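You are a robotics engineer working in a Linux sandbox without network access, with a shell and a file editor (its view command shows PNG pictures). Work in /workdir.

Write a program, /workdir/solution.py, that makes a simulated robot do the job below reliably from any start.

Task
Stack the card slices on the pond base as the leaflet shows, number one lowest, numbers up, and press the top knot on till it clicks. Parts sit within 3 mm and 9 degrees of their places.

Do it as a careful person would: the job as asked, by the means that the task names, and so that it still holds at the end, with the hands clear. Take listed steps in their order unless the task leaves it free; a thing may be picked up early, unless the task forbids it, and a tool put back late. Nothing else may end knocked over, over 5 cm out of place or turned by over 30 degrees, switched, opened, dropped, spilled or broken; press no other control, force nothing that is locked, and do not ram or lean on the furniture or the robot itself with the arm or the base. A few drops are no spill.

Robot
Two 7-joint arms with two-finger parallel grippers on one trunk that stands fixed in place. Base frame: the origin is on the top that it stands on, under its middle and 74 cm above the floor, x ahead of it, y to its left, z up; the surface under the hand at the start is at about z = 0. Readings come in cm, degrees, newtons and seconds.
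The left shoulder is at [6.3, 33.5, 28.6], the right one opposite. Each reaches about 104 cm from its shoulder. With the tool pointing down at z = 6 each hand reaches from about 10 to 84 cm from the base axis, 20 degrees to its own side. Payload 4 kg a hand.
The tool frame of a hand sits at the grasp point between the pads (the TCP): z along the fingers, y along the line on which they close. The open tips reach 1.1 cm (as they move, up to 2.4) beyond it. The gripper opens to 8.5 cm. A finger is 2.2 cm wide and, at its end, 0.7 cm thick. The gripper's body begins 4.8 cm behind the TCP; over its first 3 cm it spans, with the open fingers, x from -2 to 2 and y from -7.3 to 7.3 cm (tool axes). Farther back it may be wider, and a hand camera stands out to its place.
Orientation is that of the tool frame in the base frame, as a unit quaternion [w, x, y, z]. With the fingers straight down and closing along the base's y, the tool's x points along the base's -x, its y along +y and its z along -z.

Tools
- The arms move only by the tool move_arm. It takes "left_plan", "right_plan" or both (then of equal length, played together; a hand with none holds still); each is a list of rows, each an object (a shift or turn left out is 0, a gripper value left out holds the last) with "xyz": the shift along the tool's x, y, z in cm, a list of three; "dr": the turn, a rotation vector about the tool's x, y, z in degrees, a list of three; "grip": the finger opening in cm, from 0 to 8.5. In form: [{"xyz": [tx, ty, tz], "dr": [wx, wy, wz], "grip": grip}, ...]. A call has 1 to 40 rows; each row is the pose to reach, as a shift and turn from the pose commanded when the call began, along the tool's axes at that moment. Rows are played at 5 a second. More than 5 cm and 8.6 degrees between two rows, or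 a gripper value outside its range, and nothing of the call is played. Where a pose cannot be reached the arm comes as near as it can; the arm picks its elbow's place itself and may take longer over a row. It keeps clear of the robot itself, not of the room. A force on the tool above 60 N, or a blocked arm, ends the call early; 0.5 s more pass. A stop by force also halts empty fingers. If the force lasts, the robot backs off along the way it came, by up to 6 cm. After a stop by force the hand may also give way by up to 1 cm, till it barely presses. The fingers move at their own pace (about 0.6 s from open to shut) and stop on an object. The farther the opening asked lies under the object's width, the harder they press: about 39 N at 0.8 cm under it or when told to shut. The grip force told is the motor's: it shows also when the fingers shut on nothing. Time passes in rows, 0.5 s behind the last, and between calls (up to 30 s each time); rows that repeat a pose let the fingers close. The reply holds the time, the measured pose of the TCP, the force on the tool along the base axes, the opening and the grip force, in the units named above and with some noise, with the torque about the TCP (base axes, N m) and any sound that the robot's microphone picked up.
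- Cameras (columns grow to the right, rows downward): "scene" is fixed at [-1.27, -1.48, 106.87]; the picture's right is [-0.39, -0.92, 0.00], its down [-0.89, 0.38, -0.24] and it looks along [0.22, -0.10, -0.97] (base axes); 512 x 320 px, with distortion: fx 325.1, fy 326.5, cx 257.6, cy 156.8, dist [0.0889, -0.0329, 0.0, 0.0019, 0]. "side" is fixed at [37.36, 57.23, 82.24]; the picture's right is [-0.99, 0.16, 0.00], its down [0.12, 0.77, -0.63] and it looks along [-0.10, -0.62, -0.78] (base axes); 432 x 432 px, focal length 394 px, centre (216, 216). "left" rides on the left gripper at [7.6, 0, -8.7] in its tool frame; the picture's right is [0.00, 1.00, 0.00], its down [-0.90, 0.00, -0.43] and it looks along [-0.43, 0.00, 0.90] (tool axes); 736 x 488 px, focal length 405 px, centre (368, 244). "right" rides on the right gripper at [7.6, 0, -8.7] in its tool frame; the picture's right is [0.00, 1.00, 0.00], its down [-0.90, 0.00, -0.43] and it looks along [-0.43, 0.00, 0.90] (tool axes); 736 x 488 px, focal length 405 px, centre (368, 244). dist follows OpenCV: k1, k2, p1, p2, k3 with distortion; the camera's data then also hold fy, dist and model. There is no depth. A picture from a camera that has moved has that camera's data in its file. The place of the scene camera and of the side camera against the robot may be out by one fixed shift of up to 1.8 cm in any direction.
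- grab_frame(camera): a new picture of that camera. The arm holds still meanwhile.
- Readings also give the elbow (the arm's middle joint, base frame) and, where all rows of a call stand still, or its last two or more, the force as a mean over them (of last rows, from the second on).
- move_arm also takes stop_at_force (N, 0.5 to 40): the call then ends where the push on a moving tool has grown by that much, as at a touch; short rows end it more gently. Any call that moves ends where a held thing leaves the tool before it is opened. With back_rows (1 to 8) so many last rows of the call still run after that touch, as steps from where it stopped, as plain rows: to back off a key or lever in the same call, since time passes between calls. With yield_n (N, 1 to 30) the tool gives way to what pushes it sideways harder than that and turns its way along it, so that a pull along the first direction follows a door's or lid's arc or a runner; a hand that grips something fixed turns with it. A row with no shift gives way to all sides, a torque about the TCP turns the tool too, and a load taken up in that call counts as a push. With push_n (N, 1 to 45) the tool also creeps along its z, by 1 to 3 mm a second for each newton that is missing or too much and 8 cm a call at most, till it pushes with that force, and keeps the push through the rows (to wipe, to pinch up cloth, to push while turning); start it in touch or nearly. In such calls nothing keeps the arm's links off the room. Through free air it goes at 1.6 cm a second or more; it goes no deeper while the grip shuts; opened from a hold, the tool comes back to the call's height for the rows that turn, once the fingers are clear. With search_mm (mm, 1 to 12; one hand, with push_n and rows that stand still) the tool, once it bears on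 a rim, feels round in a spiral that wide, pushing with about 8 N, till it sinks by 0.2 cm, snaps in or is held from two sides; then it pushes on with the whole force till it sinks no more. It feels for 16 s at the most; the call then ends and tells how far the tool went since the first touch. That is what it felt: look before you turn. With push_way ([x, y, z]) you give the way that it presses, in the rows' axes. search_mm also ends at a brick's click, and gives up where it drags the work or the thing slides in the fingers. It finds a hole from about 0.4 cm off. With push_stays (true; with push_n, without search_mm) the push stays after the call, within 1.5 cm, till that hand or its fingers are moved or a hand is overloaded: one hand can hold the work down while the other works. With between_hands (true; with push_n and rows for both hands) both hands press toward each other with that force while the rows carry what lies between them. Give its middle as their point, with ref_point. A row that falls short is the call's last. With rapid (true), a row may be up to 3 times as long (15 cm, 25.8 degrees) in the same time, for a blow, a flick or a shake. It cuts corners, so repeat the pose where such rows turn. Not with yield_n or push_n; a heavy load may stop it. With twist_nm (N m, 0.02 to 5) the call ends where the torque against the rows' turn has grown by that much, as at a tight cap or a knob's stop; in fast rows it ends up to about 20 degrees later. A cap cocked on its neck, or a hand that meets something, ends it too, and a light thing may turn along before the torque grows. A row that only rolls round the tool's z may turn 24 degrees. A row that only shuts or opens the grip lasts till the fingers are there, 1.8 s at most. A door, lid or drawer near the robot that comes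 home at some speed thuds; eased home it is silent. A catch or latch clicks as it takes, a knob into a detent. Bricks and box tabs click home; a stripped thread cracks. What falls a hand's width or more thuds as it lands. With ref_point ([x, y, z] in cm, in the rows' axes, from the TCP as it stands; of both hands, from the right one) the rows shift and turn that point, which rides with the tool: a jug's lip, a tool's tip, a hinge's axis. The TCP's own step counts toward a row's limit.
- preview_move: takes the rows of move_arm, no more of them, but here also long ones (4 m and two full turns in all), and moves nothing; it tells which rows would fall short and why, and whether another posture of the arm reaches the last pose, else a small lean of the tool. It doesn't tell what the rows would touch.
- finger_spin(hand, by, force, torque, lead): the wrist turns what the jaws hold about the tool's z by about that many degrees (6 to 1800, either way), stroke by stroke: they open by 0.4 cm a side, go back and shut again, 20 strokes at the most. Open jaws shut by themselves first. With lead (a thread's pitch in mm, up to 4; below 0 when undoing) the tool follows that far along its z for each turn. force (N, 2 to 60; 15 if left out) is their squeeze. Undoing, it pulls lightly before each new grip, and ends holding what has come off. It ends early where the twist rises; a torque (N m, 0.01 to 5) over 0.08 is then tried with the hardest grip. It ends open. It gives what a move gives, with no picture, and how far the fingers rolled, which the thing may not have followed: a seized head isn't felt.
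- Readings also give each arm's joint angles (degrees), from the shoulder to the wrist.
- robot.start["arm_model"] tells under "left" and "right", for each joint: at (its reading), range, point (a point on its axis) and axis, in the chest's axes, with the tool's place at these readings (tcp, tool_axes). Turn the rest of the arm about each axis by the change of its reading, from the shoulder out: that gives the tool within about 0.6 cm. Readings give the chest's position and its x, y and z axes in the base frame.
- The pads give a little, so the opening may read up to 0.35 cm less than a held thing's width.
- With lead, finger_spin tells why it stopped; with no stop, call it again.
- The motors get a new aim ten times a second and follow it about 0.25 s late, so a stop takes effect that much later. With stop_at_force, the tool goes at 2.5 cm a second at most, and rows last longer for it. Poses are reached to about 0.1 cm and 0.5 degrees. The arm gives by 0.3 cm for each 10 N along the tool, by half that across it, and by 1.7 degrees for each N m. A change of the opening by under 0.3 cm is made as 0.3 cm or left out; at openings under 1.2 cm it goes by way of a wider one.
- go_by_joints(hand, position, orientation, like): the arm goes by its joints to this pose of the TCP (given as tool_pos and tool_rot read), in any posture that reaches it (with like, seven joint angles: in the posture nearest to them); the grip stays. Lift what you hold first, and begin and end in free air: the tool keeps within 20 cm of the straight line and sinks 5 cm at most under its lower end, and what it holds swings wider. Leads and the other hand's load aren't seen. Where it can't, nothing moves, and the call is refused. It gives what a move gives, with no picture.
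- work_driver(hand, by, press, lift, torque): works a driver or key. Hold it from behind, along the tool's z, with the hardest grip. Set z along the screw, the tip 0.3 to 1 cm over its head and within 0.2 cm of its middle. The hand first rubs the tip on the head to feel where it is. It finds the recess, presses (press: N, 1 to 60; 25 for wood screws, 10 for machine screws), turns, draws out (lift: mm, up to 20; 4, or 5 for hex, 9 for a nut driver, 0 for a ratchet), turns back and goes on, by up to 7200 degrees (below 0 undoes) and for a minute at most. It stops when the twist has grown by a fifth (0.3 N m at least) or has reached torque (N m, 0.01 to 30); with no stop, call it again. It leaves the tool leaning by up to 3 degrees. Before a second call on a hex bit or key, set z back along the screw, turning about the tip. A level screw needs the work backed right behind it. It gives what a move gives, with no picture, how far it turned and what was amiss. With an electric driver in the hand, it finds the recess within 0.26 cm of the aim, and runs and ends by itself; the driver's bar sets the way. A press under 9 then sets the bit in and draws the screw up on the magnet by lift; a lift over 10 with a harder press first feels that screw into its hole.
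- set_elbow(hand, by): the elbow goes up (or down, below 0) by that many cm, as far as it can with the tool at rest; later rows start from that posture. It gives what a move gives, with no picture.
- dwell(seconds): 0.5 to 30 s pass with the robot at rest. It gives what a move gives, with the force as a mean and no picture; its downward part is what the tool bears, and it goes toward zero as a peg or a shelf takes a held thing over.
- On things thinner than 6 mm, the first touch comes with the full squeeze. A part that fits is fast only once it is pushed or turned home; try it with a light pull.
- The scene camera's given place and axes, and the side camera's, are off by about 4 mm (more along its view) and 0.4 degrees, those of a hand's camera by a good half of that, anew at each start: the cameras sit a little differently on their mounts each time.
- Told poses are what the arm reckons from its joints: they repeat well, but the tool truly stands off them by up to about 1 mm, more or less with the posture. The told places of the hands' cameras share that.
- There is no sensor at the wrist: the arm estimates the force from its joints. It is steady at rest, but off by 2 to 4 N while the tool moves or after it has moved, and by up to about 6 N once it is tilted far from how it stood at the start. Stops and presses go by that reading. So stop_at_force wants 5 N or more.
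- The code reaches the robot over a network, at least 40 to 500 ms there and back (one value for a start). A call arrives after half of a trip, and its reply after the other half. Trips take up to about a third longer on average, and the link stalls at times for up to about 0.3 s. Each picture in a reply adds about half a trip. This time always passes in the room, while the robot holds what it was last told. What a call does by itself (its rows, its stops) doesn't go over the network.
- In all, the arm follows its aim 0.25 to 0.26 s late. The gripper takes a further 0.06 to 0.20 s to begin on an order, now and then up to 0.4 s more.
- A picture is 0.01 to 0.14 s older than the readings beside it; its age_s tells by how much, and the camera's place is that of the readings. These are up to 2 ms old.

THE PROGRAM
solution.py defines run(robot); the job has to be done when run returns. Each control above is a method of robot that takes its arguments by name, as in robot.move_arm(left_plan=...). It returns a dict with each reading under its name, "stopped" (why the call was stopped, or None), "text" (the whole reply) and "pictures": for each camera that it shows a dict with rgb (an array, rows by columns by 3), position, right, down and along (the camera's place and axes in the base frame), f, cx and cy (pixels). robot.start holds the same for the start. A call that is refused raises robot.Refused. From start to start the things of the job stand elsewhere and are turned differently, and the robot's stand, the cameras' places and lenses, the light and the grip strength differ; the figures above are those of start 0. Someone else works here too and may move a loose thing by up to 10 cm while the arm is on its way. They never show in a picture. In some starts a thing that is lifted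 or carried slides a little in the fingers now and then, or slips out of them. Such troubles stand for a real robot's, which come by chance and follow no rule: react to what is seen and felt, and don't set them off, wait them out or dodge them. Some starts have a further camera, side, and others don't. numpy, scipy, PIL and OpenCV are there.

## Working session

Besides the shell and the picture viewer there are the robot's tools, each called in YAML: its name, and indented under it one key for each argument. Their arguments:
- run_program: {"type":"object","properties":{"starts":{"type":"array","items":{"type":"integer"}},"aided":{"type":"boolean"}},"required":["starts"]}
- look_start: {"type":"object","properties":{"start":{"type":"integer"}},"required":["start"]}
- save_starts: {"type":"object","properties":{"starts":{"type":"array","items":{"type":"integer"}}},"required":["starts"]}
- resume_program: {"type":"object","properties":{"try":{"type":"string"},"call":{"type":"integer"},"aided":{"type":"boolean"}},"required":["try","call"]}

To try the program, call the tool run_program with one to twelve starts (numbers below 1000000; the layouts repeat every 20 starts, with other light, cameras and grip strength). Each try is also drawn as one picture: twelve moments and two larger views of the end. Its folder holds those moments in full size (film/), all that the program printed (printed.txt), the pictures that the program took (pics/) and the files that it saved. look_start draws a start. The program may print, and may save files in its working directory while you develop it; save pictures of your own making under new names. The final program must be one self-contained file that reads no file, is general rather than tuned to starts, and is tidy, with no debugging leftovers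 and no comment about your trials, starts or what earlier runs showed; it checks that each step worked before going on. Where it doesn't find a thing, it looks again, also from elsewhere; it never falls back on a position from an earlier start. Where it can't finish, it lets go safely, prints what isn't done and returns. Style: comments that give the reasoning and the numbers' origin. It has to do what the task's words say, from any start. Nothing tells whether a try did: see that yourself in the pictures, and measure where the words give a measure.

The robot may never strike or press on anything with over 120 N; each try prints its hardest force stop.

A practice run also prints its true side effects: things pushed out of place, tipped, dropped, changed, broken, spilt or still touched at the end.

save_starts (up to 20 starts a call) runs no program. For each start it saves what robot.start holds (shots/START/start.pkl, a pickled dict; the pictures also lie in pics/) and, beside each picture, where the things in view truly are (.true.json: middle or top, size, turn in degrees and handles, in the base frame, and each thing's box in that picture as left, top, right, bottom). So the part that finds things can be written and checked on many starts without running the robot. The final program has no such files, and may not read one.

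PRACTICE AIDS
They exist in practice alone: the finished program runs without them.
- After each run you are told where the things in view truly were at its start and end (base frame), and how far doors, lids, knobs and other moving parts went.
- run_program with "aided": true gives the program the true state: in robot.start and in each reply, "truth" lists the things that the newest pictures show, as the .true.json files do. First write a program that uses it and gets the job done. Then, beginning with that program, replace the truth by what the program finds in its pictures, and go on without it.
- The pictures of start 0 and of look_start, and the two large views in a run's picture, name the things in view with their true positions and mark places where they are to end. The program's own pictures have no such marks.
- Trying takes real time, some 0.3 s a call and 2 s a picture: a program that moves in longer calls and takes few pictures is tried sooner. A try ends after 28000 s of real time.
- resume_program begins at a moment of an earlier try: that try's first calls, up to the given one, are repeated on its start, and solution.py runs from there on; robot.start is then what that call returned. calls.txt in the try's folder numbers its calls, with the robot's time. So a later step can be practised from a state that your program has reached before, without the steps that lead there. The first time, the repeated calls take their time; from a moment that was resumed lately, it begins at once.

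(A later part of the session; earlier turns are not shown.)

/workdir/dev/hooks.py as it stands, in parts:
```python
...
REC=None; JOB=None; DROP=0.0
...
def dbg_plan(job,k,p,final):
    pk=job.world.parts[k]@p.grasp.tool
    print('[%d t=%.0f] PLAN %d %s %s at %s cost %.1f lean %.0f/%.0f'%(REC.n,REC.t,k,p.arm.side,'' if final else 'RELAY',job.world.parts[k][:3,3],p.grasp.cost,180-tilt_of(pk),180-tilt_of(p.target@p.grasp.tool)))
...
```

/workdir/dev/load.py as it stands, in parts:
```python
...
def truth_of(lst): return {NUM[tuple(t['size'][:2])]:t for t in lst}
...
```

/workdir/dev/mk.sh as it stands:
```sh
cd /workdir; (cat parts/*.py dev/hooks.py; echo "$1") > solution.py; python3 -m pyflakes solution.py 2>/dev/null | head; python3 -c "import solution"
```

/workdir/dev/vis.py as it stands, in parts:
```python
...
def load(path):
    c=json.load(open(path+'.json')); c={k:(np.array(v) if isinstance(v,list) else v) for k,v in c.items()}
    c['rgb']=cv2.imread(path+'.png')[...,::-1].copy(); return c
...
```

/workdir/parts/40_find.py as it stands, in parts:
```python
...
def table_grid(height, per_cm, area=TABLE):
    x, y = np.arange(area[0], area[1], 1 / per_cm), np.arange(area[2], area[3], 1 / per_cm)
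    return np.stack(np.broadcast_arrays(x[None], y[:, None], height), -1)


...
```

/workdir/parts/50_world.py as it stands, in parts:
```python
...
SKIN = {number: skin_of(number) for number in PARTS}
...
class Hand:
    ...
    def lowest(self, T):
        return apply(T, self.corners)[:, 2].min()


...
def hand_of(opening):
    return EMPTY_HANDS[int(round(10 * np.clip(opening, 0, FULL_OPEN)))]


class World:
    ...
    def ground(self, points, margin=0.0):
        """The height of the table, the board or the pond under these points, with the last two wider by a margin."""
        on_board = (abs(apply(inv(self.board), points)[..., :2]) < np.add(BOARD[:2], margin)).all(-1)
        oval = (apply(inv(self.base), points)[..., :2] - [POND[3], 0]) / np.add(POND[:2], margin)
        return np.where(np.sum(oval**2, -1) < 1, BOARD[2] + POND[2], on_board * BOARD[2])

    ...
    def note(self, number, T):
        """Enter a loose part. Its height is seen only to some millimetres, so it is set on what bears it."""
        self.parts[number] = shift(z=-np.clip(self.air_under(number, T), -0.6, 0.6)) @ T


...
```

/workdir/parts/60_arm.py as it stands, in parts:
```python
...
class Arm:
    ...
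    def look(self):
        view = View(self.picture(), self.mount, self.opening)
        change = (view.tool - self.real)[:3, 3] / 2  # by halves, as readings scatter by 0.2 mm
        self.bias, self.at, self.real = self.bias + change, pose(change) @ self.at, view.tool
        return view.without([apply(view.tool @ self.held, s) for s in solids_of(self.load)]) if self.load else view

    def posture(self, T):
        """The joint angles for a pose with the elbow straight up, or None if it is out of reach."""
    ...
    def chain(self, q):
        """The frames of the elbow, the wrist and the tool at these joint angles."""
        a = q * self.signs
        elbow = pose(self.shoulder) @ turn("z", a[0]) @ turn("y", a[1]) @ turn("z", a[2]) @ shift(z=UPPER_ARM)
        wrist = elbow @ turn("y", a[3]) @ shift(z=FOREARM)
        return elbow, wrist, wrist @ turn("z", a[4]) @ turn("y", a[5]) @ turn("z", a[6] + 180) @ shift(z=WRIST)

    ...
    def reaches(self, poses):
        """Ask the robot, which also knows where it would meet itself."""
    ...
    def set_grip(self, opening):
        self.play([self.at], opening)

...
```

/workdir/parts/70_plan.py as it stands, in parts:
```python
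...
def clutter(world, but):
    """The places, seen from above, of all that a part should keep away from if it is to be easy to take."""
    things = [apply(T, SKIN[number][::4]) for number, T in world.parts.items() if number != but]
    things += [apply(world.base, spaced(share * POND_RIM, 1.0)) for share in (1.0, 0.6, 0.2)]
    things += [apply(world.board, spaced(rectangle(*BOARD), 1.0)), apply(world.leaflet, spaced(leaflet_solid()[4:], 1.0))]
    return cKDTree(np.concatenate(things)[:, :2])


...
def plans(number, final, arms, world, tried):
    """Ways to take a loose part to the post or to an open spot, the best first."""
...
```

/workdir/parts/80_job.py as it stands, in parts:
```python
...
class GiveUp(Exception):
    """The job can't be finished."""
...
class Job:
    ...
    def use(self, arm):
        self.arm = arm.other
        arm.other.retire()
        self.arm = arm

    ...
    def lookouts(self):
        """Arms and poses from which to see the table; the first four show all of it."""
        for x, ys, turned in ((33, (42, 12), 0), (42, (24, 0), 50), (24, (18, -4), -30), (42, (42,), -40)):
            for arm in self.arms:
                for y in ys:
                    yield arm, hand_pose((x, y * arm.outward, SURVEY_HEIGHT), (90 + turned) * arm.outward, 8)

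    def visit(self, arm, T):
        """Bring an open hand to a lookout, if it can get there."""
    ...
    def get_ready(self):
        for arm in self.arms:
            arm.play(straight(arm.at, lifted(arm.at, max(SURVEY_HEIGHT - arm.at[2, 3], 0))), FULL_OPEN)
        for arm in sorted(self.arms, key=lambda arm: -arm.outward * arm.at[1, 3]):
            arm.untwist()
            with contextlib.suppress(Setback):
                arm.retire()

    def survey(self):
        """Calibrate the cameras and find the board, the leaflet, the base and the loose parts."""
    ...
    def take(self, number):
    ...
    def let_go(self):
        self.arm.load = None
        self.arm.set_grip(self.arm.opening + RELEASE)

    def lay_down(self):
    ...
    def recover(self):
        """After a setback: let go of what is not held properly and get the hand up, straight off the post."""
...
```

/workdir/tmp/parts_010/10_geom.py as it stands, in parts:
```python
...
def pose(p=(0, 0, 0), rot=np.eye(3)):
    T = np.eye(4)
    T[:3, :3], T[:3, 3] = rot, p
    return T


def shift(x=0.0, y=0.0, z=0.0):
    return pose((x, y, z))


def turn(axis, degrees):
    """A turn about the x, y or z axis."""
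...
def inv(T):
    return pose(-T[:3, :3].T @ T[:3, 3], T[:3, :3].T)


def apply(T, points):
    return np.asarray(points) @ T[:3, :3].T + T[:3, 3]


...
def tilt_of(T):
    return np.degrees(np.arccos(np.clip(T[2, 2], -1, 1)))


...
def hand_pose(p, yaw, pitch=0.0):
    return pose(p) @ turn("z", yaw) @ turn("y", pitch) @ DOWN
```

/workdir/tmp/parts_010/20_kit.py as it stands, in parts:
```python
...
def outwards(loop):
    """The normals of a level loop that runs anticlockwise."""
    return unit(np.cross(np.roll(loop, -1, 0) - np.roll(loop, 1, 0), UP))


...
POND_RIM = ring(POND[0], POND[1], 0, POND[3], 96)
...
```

```bash
cd /workdir
cat > dev/edge.py <<'E'
# experiment: stand discs on edge or lean them on the pond, then look from all lookouts
_grasps=slice_grasps
def slice_grasps(number,T):
    for g in _grasps(number,T):
        if (T@g.tool)[2,2]>-.8 and g.cost<6: yield g
def rest_targets(number,world):
    near,grid=clutter(world,number),table_grid(0,1,(20,46,-38,39)).reshape(-1,3); grid[:,2]=world.ground(grid)
    ok=(near.query(grid[:,:2])[0]>3.5); rng=np.random.default_rng(number+int(world.base[1,3]*7)%100+100)
    spots=grid[ok][rng.permutation(ok.sum())[:8]]; lean=number%2==MODE
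    want=rng.uniform(55,75) if lean else 89.0
    def targets(grasp):
        out=[]
        for pitch in np.arange(-80,81,1.0):
            T=hand_pose((0,0,0),0,pitch)@inv(grasp.tool)
            if abs(tilt_of(T)-want)>.6: continue
            bottom=apply(T,SKIN[number])[:,2].min(); drop=max(bottom-hand_of(grasp.width).lowest(T@grasp.tool),0)+.1
            if drop>.6: continue
            sk=apply(T,SKIN[number]); e=sk[np.argmin(sk[:,2])]; T=shift(-e[0],-e[1],drop-bottom)@T
            if lean:
                fall=np.degrees(np.arctan2(-T[1,2],-T[0,2]))
                for p,n in list(zip(POND_RIM,outwards(POND_RIM)))[::4]:
                    n=world.base[:3,:3]@n; P=apply(world.base,p)+n*(2.2/np.tan(np.radians(want))+.2); P[2]=.9
                    X=pose(P)@turn('z',np.degrees(np.arctan2(-n[1],-n[0]))-fall)@T
                    d=cKDTree(np.concatenate([apply(Q,SKIN[m]) for m,Q in world.parts.items() if m!=number])).query(P)[0]
                    if d>5: out.append((rng.random(),X))
            else:
                out+=[(rng.random(),pose(s)@turn('z',y)@T) for s in spots for y in range(0,360,45)]
        return sorted(out,key=lambda t:t[0])
    return targets
def choose(self,number):
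    for plan in itertools.islice(plans(number,False,self.arms,self.world,self.tried),6):
        self.use(plan.arm)
        if plan.arm.reaches(plan.way): dbg_plan(self,number,plan,False); return plan
    raise GiveUp('no plan')
Job.choose=choose
def _run(robot):
    global MODE
    job=Job(robot); job.get_ready(); job.survey(); MODE=int(job.world.base[0,3]/5)%2
    for k in range(7,13):
        job.tried=[]
        try:
            for _ in range(3):
                if k in job.world.parts and not job.arm.load: job.take(k)
            if job.arm.load:
                job.lay_down(); job.arm.set_grip(8.5); job.arm.look(); t=REC.truth[k]; print('PUT',k,t)
                job.world.parts[k]=pose(t['centre'])@shift(z=.5)
        except (Setback,GiveUp) as e:
            print('skip',k,e); job.recover()
            if job.arm.load: job.let_go()
    print('LOOKOUTS',REC.n)
    for stop in job.lookouts():
        if job.visit(*stop): job.arm.look()
    print('FINAL',[(k,REC.truth[k]['centre'],REC.truth[k].get('tilt',0)) for k in range(7,13)])
E
bash dev/mk.sh "$(cat dev/edge.py)"
```

```text
(no output)
```

run_program:
  starts: [0,1,2,3,5,6]
  aided: true

```text
start 0: the program ran to its end; ended at 310 s after 165 calls; force stops 0; side effects: none; picture: runs/011_start0/film.png
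truly, at the start (base frame, cm): body slice middle [17.4, 10.0, 1.4], turned -90.0 degrees; body slice middle [36.9, -22.5, 1.4], turned -90.0 degrees; body slice middle [17.4, -22.5, 1.4], turned -90.0 degrees; body slice middle [38.3, 4.5, 1.4], turned -161.0 degrees; body slice middle [27.4, -22.5, 1.4], turned -90.0 degrees; body slice middle [27.4, 10.0, 1.4], turned -90.0 degrees; neck slice middle [25.4, -43.9, 0.5], turned 28.0 degrees; head slice middle [18.1, 32.5, 0.5], turned 57.0 degrees; beak slice middle [38.5, 32.3, 0.5], turned -65.0 degrees; eye slice middle [20.4, -34.5, 1.4], turned 130.0 degrees; head slice middle [36.4, 20.0, 1.4], turned -29.0 degrees; head slice middle [29.8, -33.1, 1.4], turned 100.0 degrees; top knot middle [45.3, 13.2, 0.9], turned 59.0 degrees; duck model leaflet middle [56.9, -6.0, 13.3], turned -90.0 degrees; duck model board middle [27.4, -6.0, 0.5], turned -90.0 degrees; pond base middle [22.9, -6.0, 8.6], turned -90.0 degrees
truly, at the end (base frame, cm): body slice middle [17.4, 10.0, 1.4], turned -90.0 degrees; body slice middle [36.9, -22.5, 1.4], turned -90.0 degrees; body slice middle [17.4, -22.5, 1.4], turned -90.0 degrees; body slice middle [38.3, 4.5, 1.4], turned -161.0 degrees; body slice middle [27.4, -22.5, 1.4], turned -90.0 degrees; body slice middle [27.4, 10.0, 1.4], turned -90.0 degrees; neck slice middle [38.3, 12.2, 2.4], turned 135.0 degrees; head slice middle [29.2, -10.6, 2.8], turned -103.0 degrees; beak slice middle [33.6, -15.8, 2.8], turned -132.0 degrees; eye slice middle [29.7, -3.9, 3.1], turned -84.0 degrees; head slice middle [38.1, -32.3, 3.1], turned -135.0 degrees; head slice middle [16.6, -10.9, 2.5], turned 96.0 degrees; top knot middle [45.3, 13.2, 0.9], turned 59.0 degrees

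start 1: the program ran to its end; ended at 308 s after 149 calls; force stops 0; side effects: none; picture: runs/011_start1/film.png
truly, at the start (base frame, cm): body slice middle [27.4, 20.0, 1.4], turned -90.0 degrees; body slice middle [46.9, -12.5, 1.4], turned -90.0 degrees; body slice middle [27.4, -12.5, 1.4], turned -90.0 degrees; body slice middle [48.9, 16.1, 1.4], turned 114.0 degrees; body slice middle [37.4, -12.5, 1.4], turned -90.0 degrees; body slice middle [37.4, 20.0, 1.4], turned -90.0 degrees; neck slice middle [52.5, -27.1, 1.4], turned -95.0 degrees; head slice middle [21.4, 42.9, 0.5], turned -56.0 degrees; beak slice middle [54.3, 41.4, 0.5], turned -47.0 degrees; eye slice middle [28.3, -23.1, 1.4], turned -77.0 degrees; head slice middle [51.3, 32.9, 1.4], turned -33.0 degrees; head slice middle [34.9, -28.2, 1.4], turned -136.0 degrees; top knot middle [52.3, 1.7, 1.8], turned 18.0 degrees; duck model leaflet middle [66.7, 2.0, 13.3], turned -90.0 degrees; duck model board middle [37.4, 4.0, 0.5], turned -90.0 degrees; pond base middle [32.9, 4.0, 8.6], turned -90.0 degrees
truly, at the end (base frame, cm): body slice middle [27.4, 20.0, 1.4], turned -90.0 degrees; body slice middle [46.9, -12.5, 1.4], turned -90.0 degrees; body slice middle [27.4, -12.5, 1.4], turned -90.0 degrees; body slice middle [48.9, 16.1, 1.4], turned 114.0 degrees; body slice middle [37.4, -12.5, 1.4], turned -90.0 degrees; body slice middle [37.4, 20.0, 1.4], turned -90.0 degrees; neck slice middle [42.5, -5.8, 2.4], turned 136.0 degrees; head slice middle [39.8, 1.8, 2.8], turned -166.0 degrees; beak slice middle [32.7, 29.7, 2.8], turned -179.0 degrees; eye slice middle [28.3, -23.1, 1.4], turned -77.0 degrees; head slice middle [35.3, -37.2, 2.2], turned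 0.0 degrees; head slice middle [39.3, 8.7, 2.5], turned 1.0 degrees; top knot middle [52.1, 2.0, 1.8], turned 112.0 degrees

start 2: the program ran to its end; ended at 269 s after 156 calls; force stops 0; side effects: none; picture: runs/011_start2/film.png
truly, at the start (base frame, cm): body slice middle [22.4, 20.0, 1.4], turned -90.0 degrees; body slice middle [41.9, -12.5, 1.4], turned -90.0 degrees; body slice middle [22.4, -12.5, 1.4], turned -90.0 degrees; body slice middle [42.5, 13.0, 1.4], turned -149.0 degrees; body slice middle [32.4, -12.5, 1.4], turned -90.0 degrees; body slice middle [32.4, 20.0, 1.4], turned -90.0 degrees; neck slice middle [38.8, -35.0, 0.5], turned -41.0 degrees; head slice middle [22.4, 32.0, 1.4], turned -90.0 degrees; beak slice middle [47.0, 28.1, 1.4], turned -145.0 degrees; eye slice middle [11.9, -23.2, 0.5], turned -81.0 degrees; head slice middle [41.5, 38.5, 1.0], turned -29.0 degrees; head slice middle [42.4, -24.5, 1.4], turned -110.0 degrees; top knot middle [47.1, 4.8, 1.8], turned -36.0 degrees; duck model leaflet middle [61.9, 4.0, 13.3], turned -90.0 degrees; duck model board middle [32.4, 4.0, 0.5], turned -90.0 degrees; pond base middle [27.9, 4.0, 8.6], turned -90.0 degrees
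truly, at the end (base frame, cm): body slice middle [22.4, 20.0, 1.4], turned -90.0 degrees; body slice middle [41.9, -12.5, 1.4], turned -90.0 degrees; body slice middle [22.4, -12.5, 1.4], turned -90.0 degrees; body slice middle [42.5, 13.0, 1.4], turned -149.0 degrees; body slice middle [32.4, -12.5, 1.4], turned -90.0 degrees; body slice middle [32.4, 20.0, 1.4], turned -90.0 degrees; neck slice middle [35.4, 3.9, 2.4], turned 69.0 degrees; head slice middle [41.7, 20.2, 2.8], turned -90.0 degrees; beak slice middle [22.5, 10.3, 2.8], turned 43.0 degrees; eye slice middle [29.2, 33.1, 3.3], turned 90.0 degrees; head slice middle [41.4, 38.2, 1.1], turned -29.0 degrees; head slice middle [44.1, 33.5, 2.6], turned -1.0 degrees; top knot middle [46.8, 4.5, 1.8], turned -129.0 degrees

start 3: the program ran to its end; ended at 279 s after 160 calls; force stops 1, the hardest at 60 N; side effects: none; picture: runs/011_start3/film.png
truly, at the start (base frame, cm): body slice middle [27.4, 25.0, 1.4], turned -90.0 degrees; body slice middle [46.9, -7.5, 1.4], turned -90.0 degrees; body slice middle [27.4, -7.5, 1.4], turned -90.0 degrees; body slice middle [47.2, 21.0, 1.4], turned 14.0 degrees; body slice middle [37.4, -7.5, 1.4], turned -90.0 degrees; body slice middle [37.4, 25.0, 1.4], turned -90.0 degrees; neck slice middle [42.9, -24.8, 1.1], turned 133.0 degrees; head slice middle [27.4, 37.0, 1.4], turned -90.0 degrees; beak slice middle [39.4, 48.1, 0.5], turned -158.0 degrees; eye slice middle [23.0, -22.8, 1.4], turned -122.0 degrees; head slice middle [53.2, 40.9, 1.3], turned 165.0 degrees; head slice middle [36.9, -24.4, 1.2], turned 99.0 degrees; top knot middle [52.4, -7.9, 1.8], turned -149.0 degrees; pond base middle [32.9, 9.0, 8.6], turned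 -90.0 degrees; duck model board middle [37.4, 9.0, 0.5], turned -90.0 degrees; duck model leaflet middle [65.8, 10.2, 13.3], turned -92.0 degrees
truly, at the end (base frame, cm): body slice middle [27.4, 25.0, 1.4], turned -90.0 degrees; body slice middle [46.9, -7.5, 1.4], turned -90.0 degrees; body slice middle [27.4, -7.5, 1.4], turned -90.0 degrees; body slice middle [47.2, 21.0, 1.4], turned 14.0 degrees; body slice middle [37.4, -7.5, 1.4], turned -90.0 degrees; body slice middle [37.4, 25.0, 1.4], turned -90.0 degrees; neck slice middle [44.9, 28.5, 2.4], turned 180.0 degrees; head slice middle [39.8, 6.3, 2.7], turned 145.0 degrees; beak slice middle [33.8, -30.8, 1.9], turned 42.0 degrees; eye slice middle [26.1, 6.6, 3.0], turned -167.0 degrees; head slice middle [27.6, -18.3, 3.1], turned 90.0 degrees; head slice middle [39.4, 13.6, 2.5], turned -106.0 degrees; top knot middle [52.2, -7.6, 1.8], turned 121.0 degrees

start 5: the program ran to its end; ended at 160 s after 77 calls; force stops 0; side effects: none; picture: runs/011_start5/film.png
truly, at the start (base frame, cm): body slice middle [17.4, 30.0, 1.4], turned -90.0 degrees; body slice middle [36.9, -2.5, 1.4], turned -90.0 degrees; body slice middle [17.4, -2.5, 1.4], turned -90.0 degrees; body slice middle [42.5, 14.5, 1.4], turned -91.0 degrees; body slice middle [27.4, -2.5, 1.4], turned -90.0 degrees; body slice middle [27.4, 30.0, 1.4], turned -90.0 degrees; neck slice middle [34.5, -17.8, 1.4], turned 87.0 degrees; head slice middle [19.1, 52.7, 0.5], turned 117.0 degrees; beak slice middle [39.2, 49.3, 0.9], turned -155.0 degrees; eye slice middle [5.1, -16.2, 0.5], turned 38.0 degrees; head slice middle [35.3, 39.3, 1.4], turned 15.0 degrees; head slice middle [26.7, -24.0, 0.5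], turned -86.0 degrees; top knot middle [45.2, -3.3, 0.9], turned -35.0 degrees; duck model leaflet middle [56.9, 14.0, 13.3], turned -90.0 degrees; duck model board middle [27.4, 14.0, 0.5], turned -90.0 degrees; pond base middle [22.9, 14.0, 8.6], turned -90.0 degrees
truly, at the end (base frame, cm): body slice middle [17.4, 30.0, 1.4], turned -90.0 degrees; body slice middle [36.9, -2.5, 1.4], turned -90.0 degrees; body slice middle [17.4, -2.5, 1.4], turned -90.0 degrees; body slice middle [42.5, 14.5, 1.4], turned -91.0 degrees; body slice middle [27.4, -2.5, 1.4], turned -90.0 degrees; body slice middle [27.4, 30.0, 1.4], turned -90.0 degrees; neck slice middle [33.3, 27.3, 2.4], turned -45.0 degrees; head slice middle [30.1, 11.9, 2.6], turned 6.0 degrees; beak slice middle [28.9, -36.7, 1.9], turned 39.0 degrees; eye slice middle [5.1, -16.2, 0.5], turned 38.0 degrees; head slice middle [35.3, 39.3, 1.4], turned 15.0 degrees; head slice middle [26.7, -24.0, 0.5], turned -86.0 degrees; top knot middle [45.2, -3.3, 0.9], turned -35.0 degrees; pond base middle [22.9, 14.0, 8.6], turned -90.0 degrees; duck model board middle [27.4, 14.0, 0.5], turned -90.0 degrees

start 6: the program ran to its end; ended at 306 s after 162 calls; force stops 0; side effects: none; picture: runs/011_start6/film.png
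truly, at the start (base frame, cm): body slice middle [17.4, 25.0, 1.4], turned -90.0 degrees; body slice middle [36.9, -7.5, 1.4], turned -90.0 degrees; body slice middle [17.4, -7.5, 1.4], turned -90.0 degrees; body slice middle [39.9, 18.9, 1.4], turned 51.0 degrees; body slice middle [27.4, -7.5, 1.4], turned -90.0 degrees; body slice middle [27.4, 25.0, 1.4], turned -90.0 degrees; neck slice middle [34.3, -21.8, 1.4], turned -2.0 degrees; head slice middle [17.4, 37.0, 1.4], turned -90.0 degrees; beak slice middle [36.9, 36.5, 1.4], turned -90.0 degrees; eye slice middle [10.7, -19.9, 1.1], turned -110.0 degrees; head slice middle [43.8, 46.3, 0.5], turned 48.0 degrees; head slice middle [39.6, -19.0, 1.4], turned 17.0 degrees; top knot middle [42.5, -6.1, 1.8], turned -40.0 degrees; duck model leaflet middle [56.9, 9.0, 13.3], turned -90.0 degrees; duck model board middle [27.4, 9.0, 0.5], turned -90.0 degrees; pond base middle [22.9, 9.0, 8.6], turned -90.0 degrees
truly, at the end (base frame, cm): body slice middle [17.4, 25.0, 1.4], turned -90.0 degrees; body slice middle [36.9, -7.5, 1.4], turned -90.0 degrees; body slice middle [17.4, -7.5, 1.4], turned -90.0 degrees; body slice middle [39.9, 18.9, 1.4], turned 51.0 degrees; body slice middle [27.4, -7.5, 1.4], turned -90.0 degrees; body slice middle [27.4, 25.0, 1.4], turned -90.0 degrees; neck slice middle [35.9, 26.3, 2.4], turned 0.0 degrees; head slice middle [29.7, 11.7, 2.8], turned 119.0 degrees; beak slice middle [47.0, -34.4, 1.9], turned 5.0 degrees; eye slice middle [28.9, 4.5, 3.2], turned 59.0 degrees; head slice middle [25.8, -33.3, 2.2], turned 0.0 degrees; head slice middle [16.7, 14.3, 2.5], turned 57.0 degrees; top knot middle [42.2, -6.4, 1.8], turned -133.0 degrees
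```

```bash
cd /workdir; grep -v -E '^  part|refit|grip |held q' runs/011_start3/log.txt | cut -c1-200; for s in 0 1 2 5 6; do grep -E 'skip|FINAL|LOOKOUTS|Trace|move_arm' runs/011_start$s/log.txt | cut -c1-250; done
```

```text
base [32.87 11.65  3.23] -90.0 leaflet [56.17 10.62] board [37.43  8.81]
[16 t=34] PLAN 7 left RELAY at [ 43.03 -24.66   0.64] cost 3.3 lean 38/34
  lay down [44.97 27.96  2.5 ] tilt 89 lean 37
PUT 7 {'name': 'neck slice', 'centre': [44.9, 28.5, 2.4], 'size': [3.0, 3.0, 1.0], 'yaw': 180.0, 'tilt': 90, 'foot_top_z': [0.6, 4.2]}
[35 t=70] PLAN 8 right RELAY at [27.35 36.9   0.91] cost 2.4 lean 40/20
  lay down [39.57  6.58  2.63] tilt 60 lean 19
PUT 8 {'name': 'head slice', 'centre': [39.8, 6.3, 2.7], 'size': [3.8, 3.8, 1.0], 'yaw': 145.0, 'tilt': 58, 'foot_top_z': [0.6, 4.9]}
[52 t=96] PLAN 9 right RELAY at [38.62 47.85  0.  ] cost 2.4 lean 40/49
  lay down [ 32.99 -30.82   3.7 ] tilt 89 lean 50
    [66 move_arm] stopped in row 7 (right hand): the force on the tool passed its limit at 60 | the right forearm leant on something, up to 54 N
skip 9 the right hand did not arrive (stopped in row 7 (right hand): the force on the tool passed its limit at 60 N (the readings are from after the stop); the commanded pose is now the measured one)
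    [67 move_arm] stopped in row 2 (right hand): the arm was blocked; the commanded pose is n | the right forearm leant on something, up to 23 N
[69 t=129] PLAN 10 left RELAY at [ 23.03 -22.75   0.95] cost 2.4 lean 41/18
  lay down [26.37  6.56  3.02] tilt 57 lean 17
PUT 10 {'name': 'eye slice', 'centre': [26.1, 6.6, 3.0], 'size': [4.8, 4.8, 1.0], 'yaw': -167.0, 'tilt': 49, 'foot_top_z': [0.8, 5.3]}
    [87 preview] row 29: joint 6, 7 at its end (1 is at the shoulder); short by 0.7 cm 
    [88 preview] row 14: joint 6, 7 at its end (1 is at the shoulder); short by 1.0 cm 
[89 t=156] PLAN 11 left RELAY at [52.93 40.99  1.02] cost 3.3 lean 47/34
  lay down [ 28.03 -18.05   3.2 ] tilt 89 lean 35
PUT 11 {'name': 'head slice', 'centre': [27.6, -18.3, 3.1], 'size': [4.4, 4.4, 1.0], 'yaw': 90.0, 'tilt': 90, 'foot_top_z': [0.0, 6.2]}
    [108 preview] row 13: joint 6, 7 at its end (1 is at the shoulder); short by 0.2 cm 
[109 t=192] PLAN 12 left RELAY at [ 36.89 -24.21   1.  ] cost 3.9 lean 39/3
  lay down [39.   13.37  2.45] tilt 62 lean 2
PUT 12 {'name': 'head slice', 'centre': [39.4, 13.6, 2.5], 'size': [3.3, 3.3, 1.0], 'yaw': -106.0, 'tilt': 58, 'foot_top_z': [0.3, 4.8]}
LOOKOUTS 125
FINAL [(7, [44.9, 28.5, 2.4], 90), (8, [39.8, 6.3, 2.7], 58), (9, [33.8, -30.8, 1.9], 90), (10, [26.1, 6.6, 3.0], 49), (11, [27.6, -18.3, 3.1], 90), (12, [39.4, 13.6, 2.5], 58)]
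TRUE 1:1.4/-90/0 2:1.4/-90/0 3:1.4/-90/0 4:1.4/14/0 5:1.4/-90/0 6:1.4/-90/0 7:2.4/180/90 8:2.7/145/58 9:1.9/42/90 10:3.0/-167/49 11:3.1/90/90 12:2.5/-106/58 13:1.8/121/88
END calls 160 t 278.6 cpu 20.859007487
    [108 move_arm] stopped in row 5 (right hand): the force on the tool changed by as much as 
LOOKOUTS 130
FINAL [(7, [38.3, 12.2, 2.4], 90), (8, [29.2, -10.6, 2.8], 59), (9, [33.6, -15.8, 2.8], 90), (10, [29.7, -3.9, 3.1], 53), (11, [38.1, -32.3, 3.1], 90), (12, [16.6, -10.9, 2.5], 57)]
    [47 move_arm] stopped in row 5 (right hand): the force on the tool changed by as much as 
skip 10 no plan
    [92 move_arm] stopped in row 5 (right hand): the force on the tool changed by as much as 
LOOKOUTS 114
FINAL [(7, [42.5, -5.8, 2.4], 90), (8, [39.8, 1.8, 2.8], 61), (9, [32.7, 29.7, 2.8], 90), (10, [28.3, -23.1, 1.4], 0), (11, [35.3, -37.2, 2.2], 90), (12, [39.3, 8.7, 2.5], 59)]
skip 11 there is no room to lay it down
    [103 move_arm] heard: thud
    [118 move_arm] hardest press of base, trunk or arm so far: 70 N | stopped in row 7 (left hand): the arm was blocked (hand on something outsid | the left wrist leant on something, up to 71 N
skip 12 the left hand did not arrive (stopped in row 7 (left hand): the arm was blocked (hand on something outside); the commanded pose is now the measured one)
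    [119 move_arm] hardest press of base, trunk or arm so far: 70 N
LOOKOUTS 119
    [120 move_arm] hardest press of base, trunk or arm so far: 70 N
    [121 move_arm] hardest press of base, trunk or arm so far: 70 N
    [123 move_arm] hardest press of base, trunk or arm so far: 70 N
    [125 move_arm] hardest press of base, trunk or arm so far: 70 N
    [127 move_arm] hardest press of base, trunk or arm so far: 70 N
    [129 move_arm] hardest press of base, trunk or arm so far: 70 N
    [131 move_arm] hardest press of base, trunk or arm so far: 70 N
    [132 move_arm] hardest press of base, trunk or arm so far: 70 N
    [134 move_arm] hardest press of base, trunk or arm so far: 70 N
    [136 move_arm] hardest press of base, trunk or arm so far: 70 N
    [137 move_arm] hardest press of base, trunk or arm so far: 70 N
    [139 move_arm] hardest press of base, trunk or arm so far: 70 N
    [141 move_arm] hardest press of base, trunk or arm so far: 70 N
    [142 move_arm] hardest press of base, trunk or arm so far: 70 N
    [144 move_arm] hardest press of base, trunk or arm so far: 70 N
    [146 move_arm] hardest press of base, trunk or arm so far: 70 N
    [147 move_arm] hardest press of base, trunk or arm so far: 70 N
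    [149 move_arm] hardest press of base, trunk or arm so far: 70 N
    [151 move_arm] hardest press of base, trunk or arm so far: 70 N
    [152 move_arm] hardest press of base, trunk or arm so far: 70 N
    [154 move_arm] hardest press of base, trunk or arm so far: 70 N
    [155 move_arm] hardest press of base, trunk or arm so far: 70 N
FINAL [(7, [35.4, 3.9, 2.4], 54), (8, [41.7, 20.2, 2.8], 90), (9, [22.5, 10.3, 2.8], 56), (10, [29.2, 33.1, 3.3], 90), (11, [41.4, 38.2, 1.1], 16), (12, [44.1, 33.5, 2.6], 90)]
skip 10 no plan
skip 11 the left hand has no free way
skip 12 no plan
LOOKOUTS 77
FINAL [(7, [33.3, 27.3, 2.4], 90), (8, [30.1, 11.9, 2.6], 49), (9, [28.9, -36.7, 1.9], 90), (10, [5.1, -16.2, 0.5], 0), (11, [35.3, 39.3, 1.4], 0), (12, [26.7, -24.0, 0.5], 0)]
LOOKOUTS 126
FINAL [(7, [35.9, 26.3, 2.4], 90), (8, [29.7, 11.7, 2.8], 61), (9, [47.0, -34.4, 1.9], 90), (10, [28.9, 4.5, 3.2], 62), (11, [25.8, -33.3, 2.2], 90), (12, [16.7, 14.3, 2.5], 54)]
```

View /workdir/runs/011_start3/film.png

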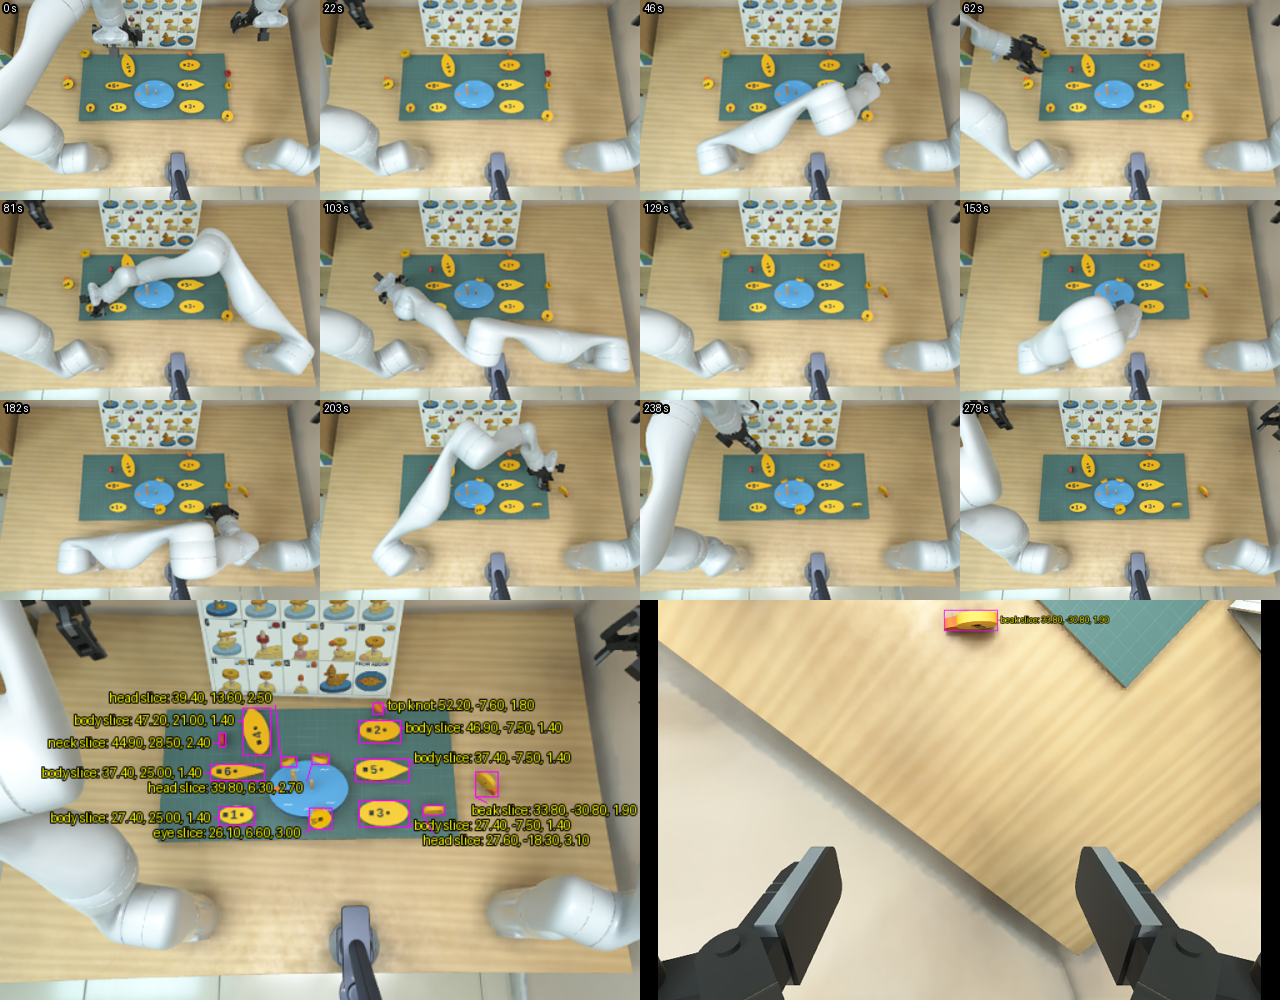

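```bash
cd /workdir; cat > tmp/c1.py <<'E'
exec(open('/workdir/dev/load.py').read())
class R: pass
for run,side,calls in (('011_start3','right',(63,64,65,66,67,68)),('011_start2','left',(115,116,117,118,119))):
    st,log=pickle.load(open('runs/'+run+'/log.pkl','rb')); r=R(); r.start=st; tr=truth_of(st['truth']); A=Arm(r,side,World())
    print(run,'board',tr['B']['centre'],'leaf',tr['L']['centre'])
    for n,name,kw,rep in log:
        if n in calls and side+'_tool_pos' in rep:
            A.note(rep); e,w,t=A.chain(A.joints); q=A.posture(A.real)
            print(n,name,'tcp',A.real[:3,3],'z',A.real[:3,2],'elbow',e[:3,3],rep[side+'_elbow'],'wrist',w[:3,3],'q',A.joints.round(),'F',rep[side+'_contact_force'],'plan elbow',None if q is None else A.chain(q)[0][:3,3])
E
python3 tmp/c1.py; cat tmp/wall.py | head -40
```

```text
011_start3 board [37.4, 9.0, 0.5] leaf [65.8, 10.2, 13.3]
63 move_arm tcp [ 34.75 -32.73   6.31] z [-0.542  0.539 -0.645] elbow [ 41.427 -32.03   51.271] [41.59, -32.61, 51.02] wrist [ 51.093 -49.349  26.889] q [  2.  57.  35. 100. -37.  88.  10.] F [0.7, 1.0, 2.1] plan elbow [ 37.579 -44.381  53.973]
64 move_arm tcp [ 34.82 -32.71   4.35] z [-0.544  0.539 -0.643] elbow [ 42.316 -32.386  49.831] [42.5, -32.99, 49.51] wrist [ 51.213 -49.393  24.942] q [  1.  60.  34.  99. -38.  86.  10.] F [2.4, 0.9, 1.4] plan elbow [ 38.614 -44.729  52.46 ]
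65 move_arm tcp [ 34.82 -32.71   4.35] z [-0.543  0.539 -0.644] elbow [ 42.315 -32.323  49.831] [42.5, -32.99, 49.51] wrist [ 51.241 -49.314  24.942] q [  1.  60.  34.  99. -38.  86.  10.] F [2.2, 1.1, 0.7] plan elbow [ 38.584 -44.722  52.504]
66 move_arm tcp [ 40.46 -37.61  11.23] z [-0.556  0.535 -0.636] elbow [ 41.503 -35.005  51.086] [41.71, -35.71, 50.7] wrist [ 57.231 -54.032  31.632] q [ -3.  58.  36.  83. -34. 102.   5.] F [1.1, 3.4, 1.4] plan elbow [ 37.417 -45.885  53.451]
67 move_arm tcp [ 40.34 -37.55  11.69] z [-0.558  0.537 -0.633] elbow [ 41.385 -34.999  51.271] [41.6, -35.7, 50.92] wrist [ 57.214 -54.031  31.906] q [ -3.  57.  36.  83. -33. 102.   5.] F [1.2, 1.8, 0.2] plan elbow [ 37.244 -45.822  53.7  ]
68 move_arm tcp [ 46.98 -40.08  41.97] z [ 0.  0. -1.] elbow [ 16.304 -32.606  69.394] [16.52, -33.19, 69.31] wrist [ 46.591 -40.162  73.061] q [ 2. 14. 17. 70. -4. 97. 84.] F [-0.4, -0.3, 2.0] plan elbow [ 16.203 -34.779  69.384]
011_start2 board [32.4, 4.0, 0.5] leaf [61.9, 4.0, 13.3]
115 move_arm tcp [44.12 35.88  5.72] z [-0.002 -0.789 -0.615] elbow [28.965 59.604 51.734] [28.41, 59.93, 52.0] wrist [44.316 60.485 24.322] q [-49.  57. -21. 101. -29.  59. -35.] F [-0.8, 1.2, 0.8] plan elbow [33.656 52.773 53.386]
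116 move_arm tcp [44.08 35.82  3.74] z [-0.003 -0.788 -0.616] elbow [29.721 60.191 50.243] [29.2, 60.51, 50.49] wrist [44.268 60.43  22.383] q [-49.  59. -20. 101. -29.  57. -33.] F [-0.1, 1.9, 1.4] plan elbow [34.528 53.334 51.902]
117 move_arm tcp [44.08 35.82  3.74] z [-0.003 -0.788 -0.616] elbow [29.721 60.191 50.243] [29.2, 60.51, 50.49] wrist [44.232 60.394 22.364] q [-49.  59. -20. 101. -29.  57. -33.] F [-0.1, 1.8, 1.6] plan elbow [34.528 53.334 51.902]
118 move_arm tcp [42.43 44.31 11.69] z [-0.019 -0.797 -0.604] elbow [25.015 60.457 54.187] [24.5, 60.69, 54.4] wrist [43.092 69.234 30.02 ] q [-55.  52. -18.  92. -24.  77. -37.] F [1.3, 1.9, 0.5] plan elbow [29.303 55.645 55.324]
119 move_arm tcp [42.41 44.29 22.18] z [-0.018 -0.796 -0.605] elbow [21.877 56.27  59.842] [21.3, 56.39, 60.0] wrist [43.098 69.228 40.616] q [-56.  42. -19.  88. -26.  88. -43.] F [0.7, 1.1, -0.5] plan elbow [25.476 51.917 60.731]
exec(open('/workdir/dev/load.py').read())
TT=pickle.load(open('tmp/T.pkl','rb'))
ims=[]
for i in range(20):
    s=pickle.load(open('shots/%d/start.pkl'%i,'rb')); c=s['pictures']['scene']
    c={k:(np.array(v) if isinstance(v,list) else v) for k,v in c.items()}
    im=rect(c,(0,0,0),(0,-1,0),(1,0,0),(-90,90),(-20,100),2.6,grid=20)
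    cv2.putText(im,'%d %s'%(i,TT[i]['P']['centre'][:2]),(100,300),0,.5,(255,0,0),1); ims.append(im)
cv2.imwrite('tmp/m.png',vcat([hcat(ims[i:i+4]) for i in range(0,20,4)]))
```

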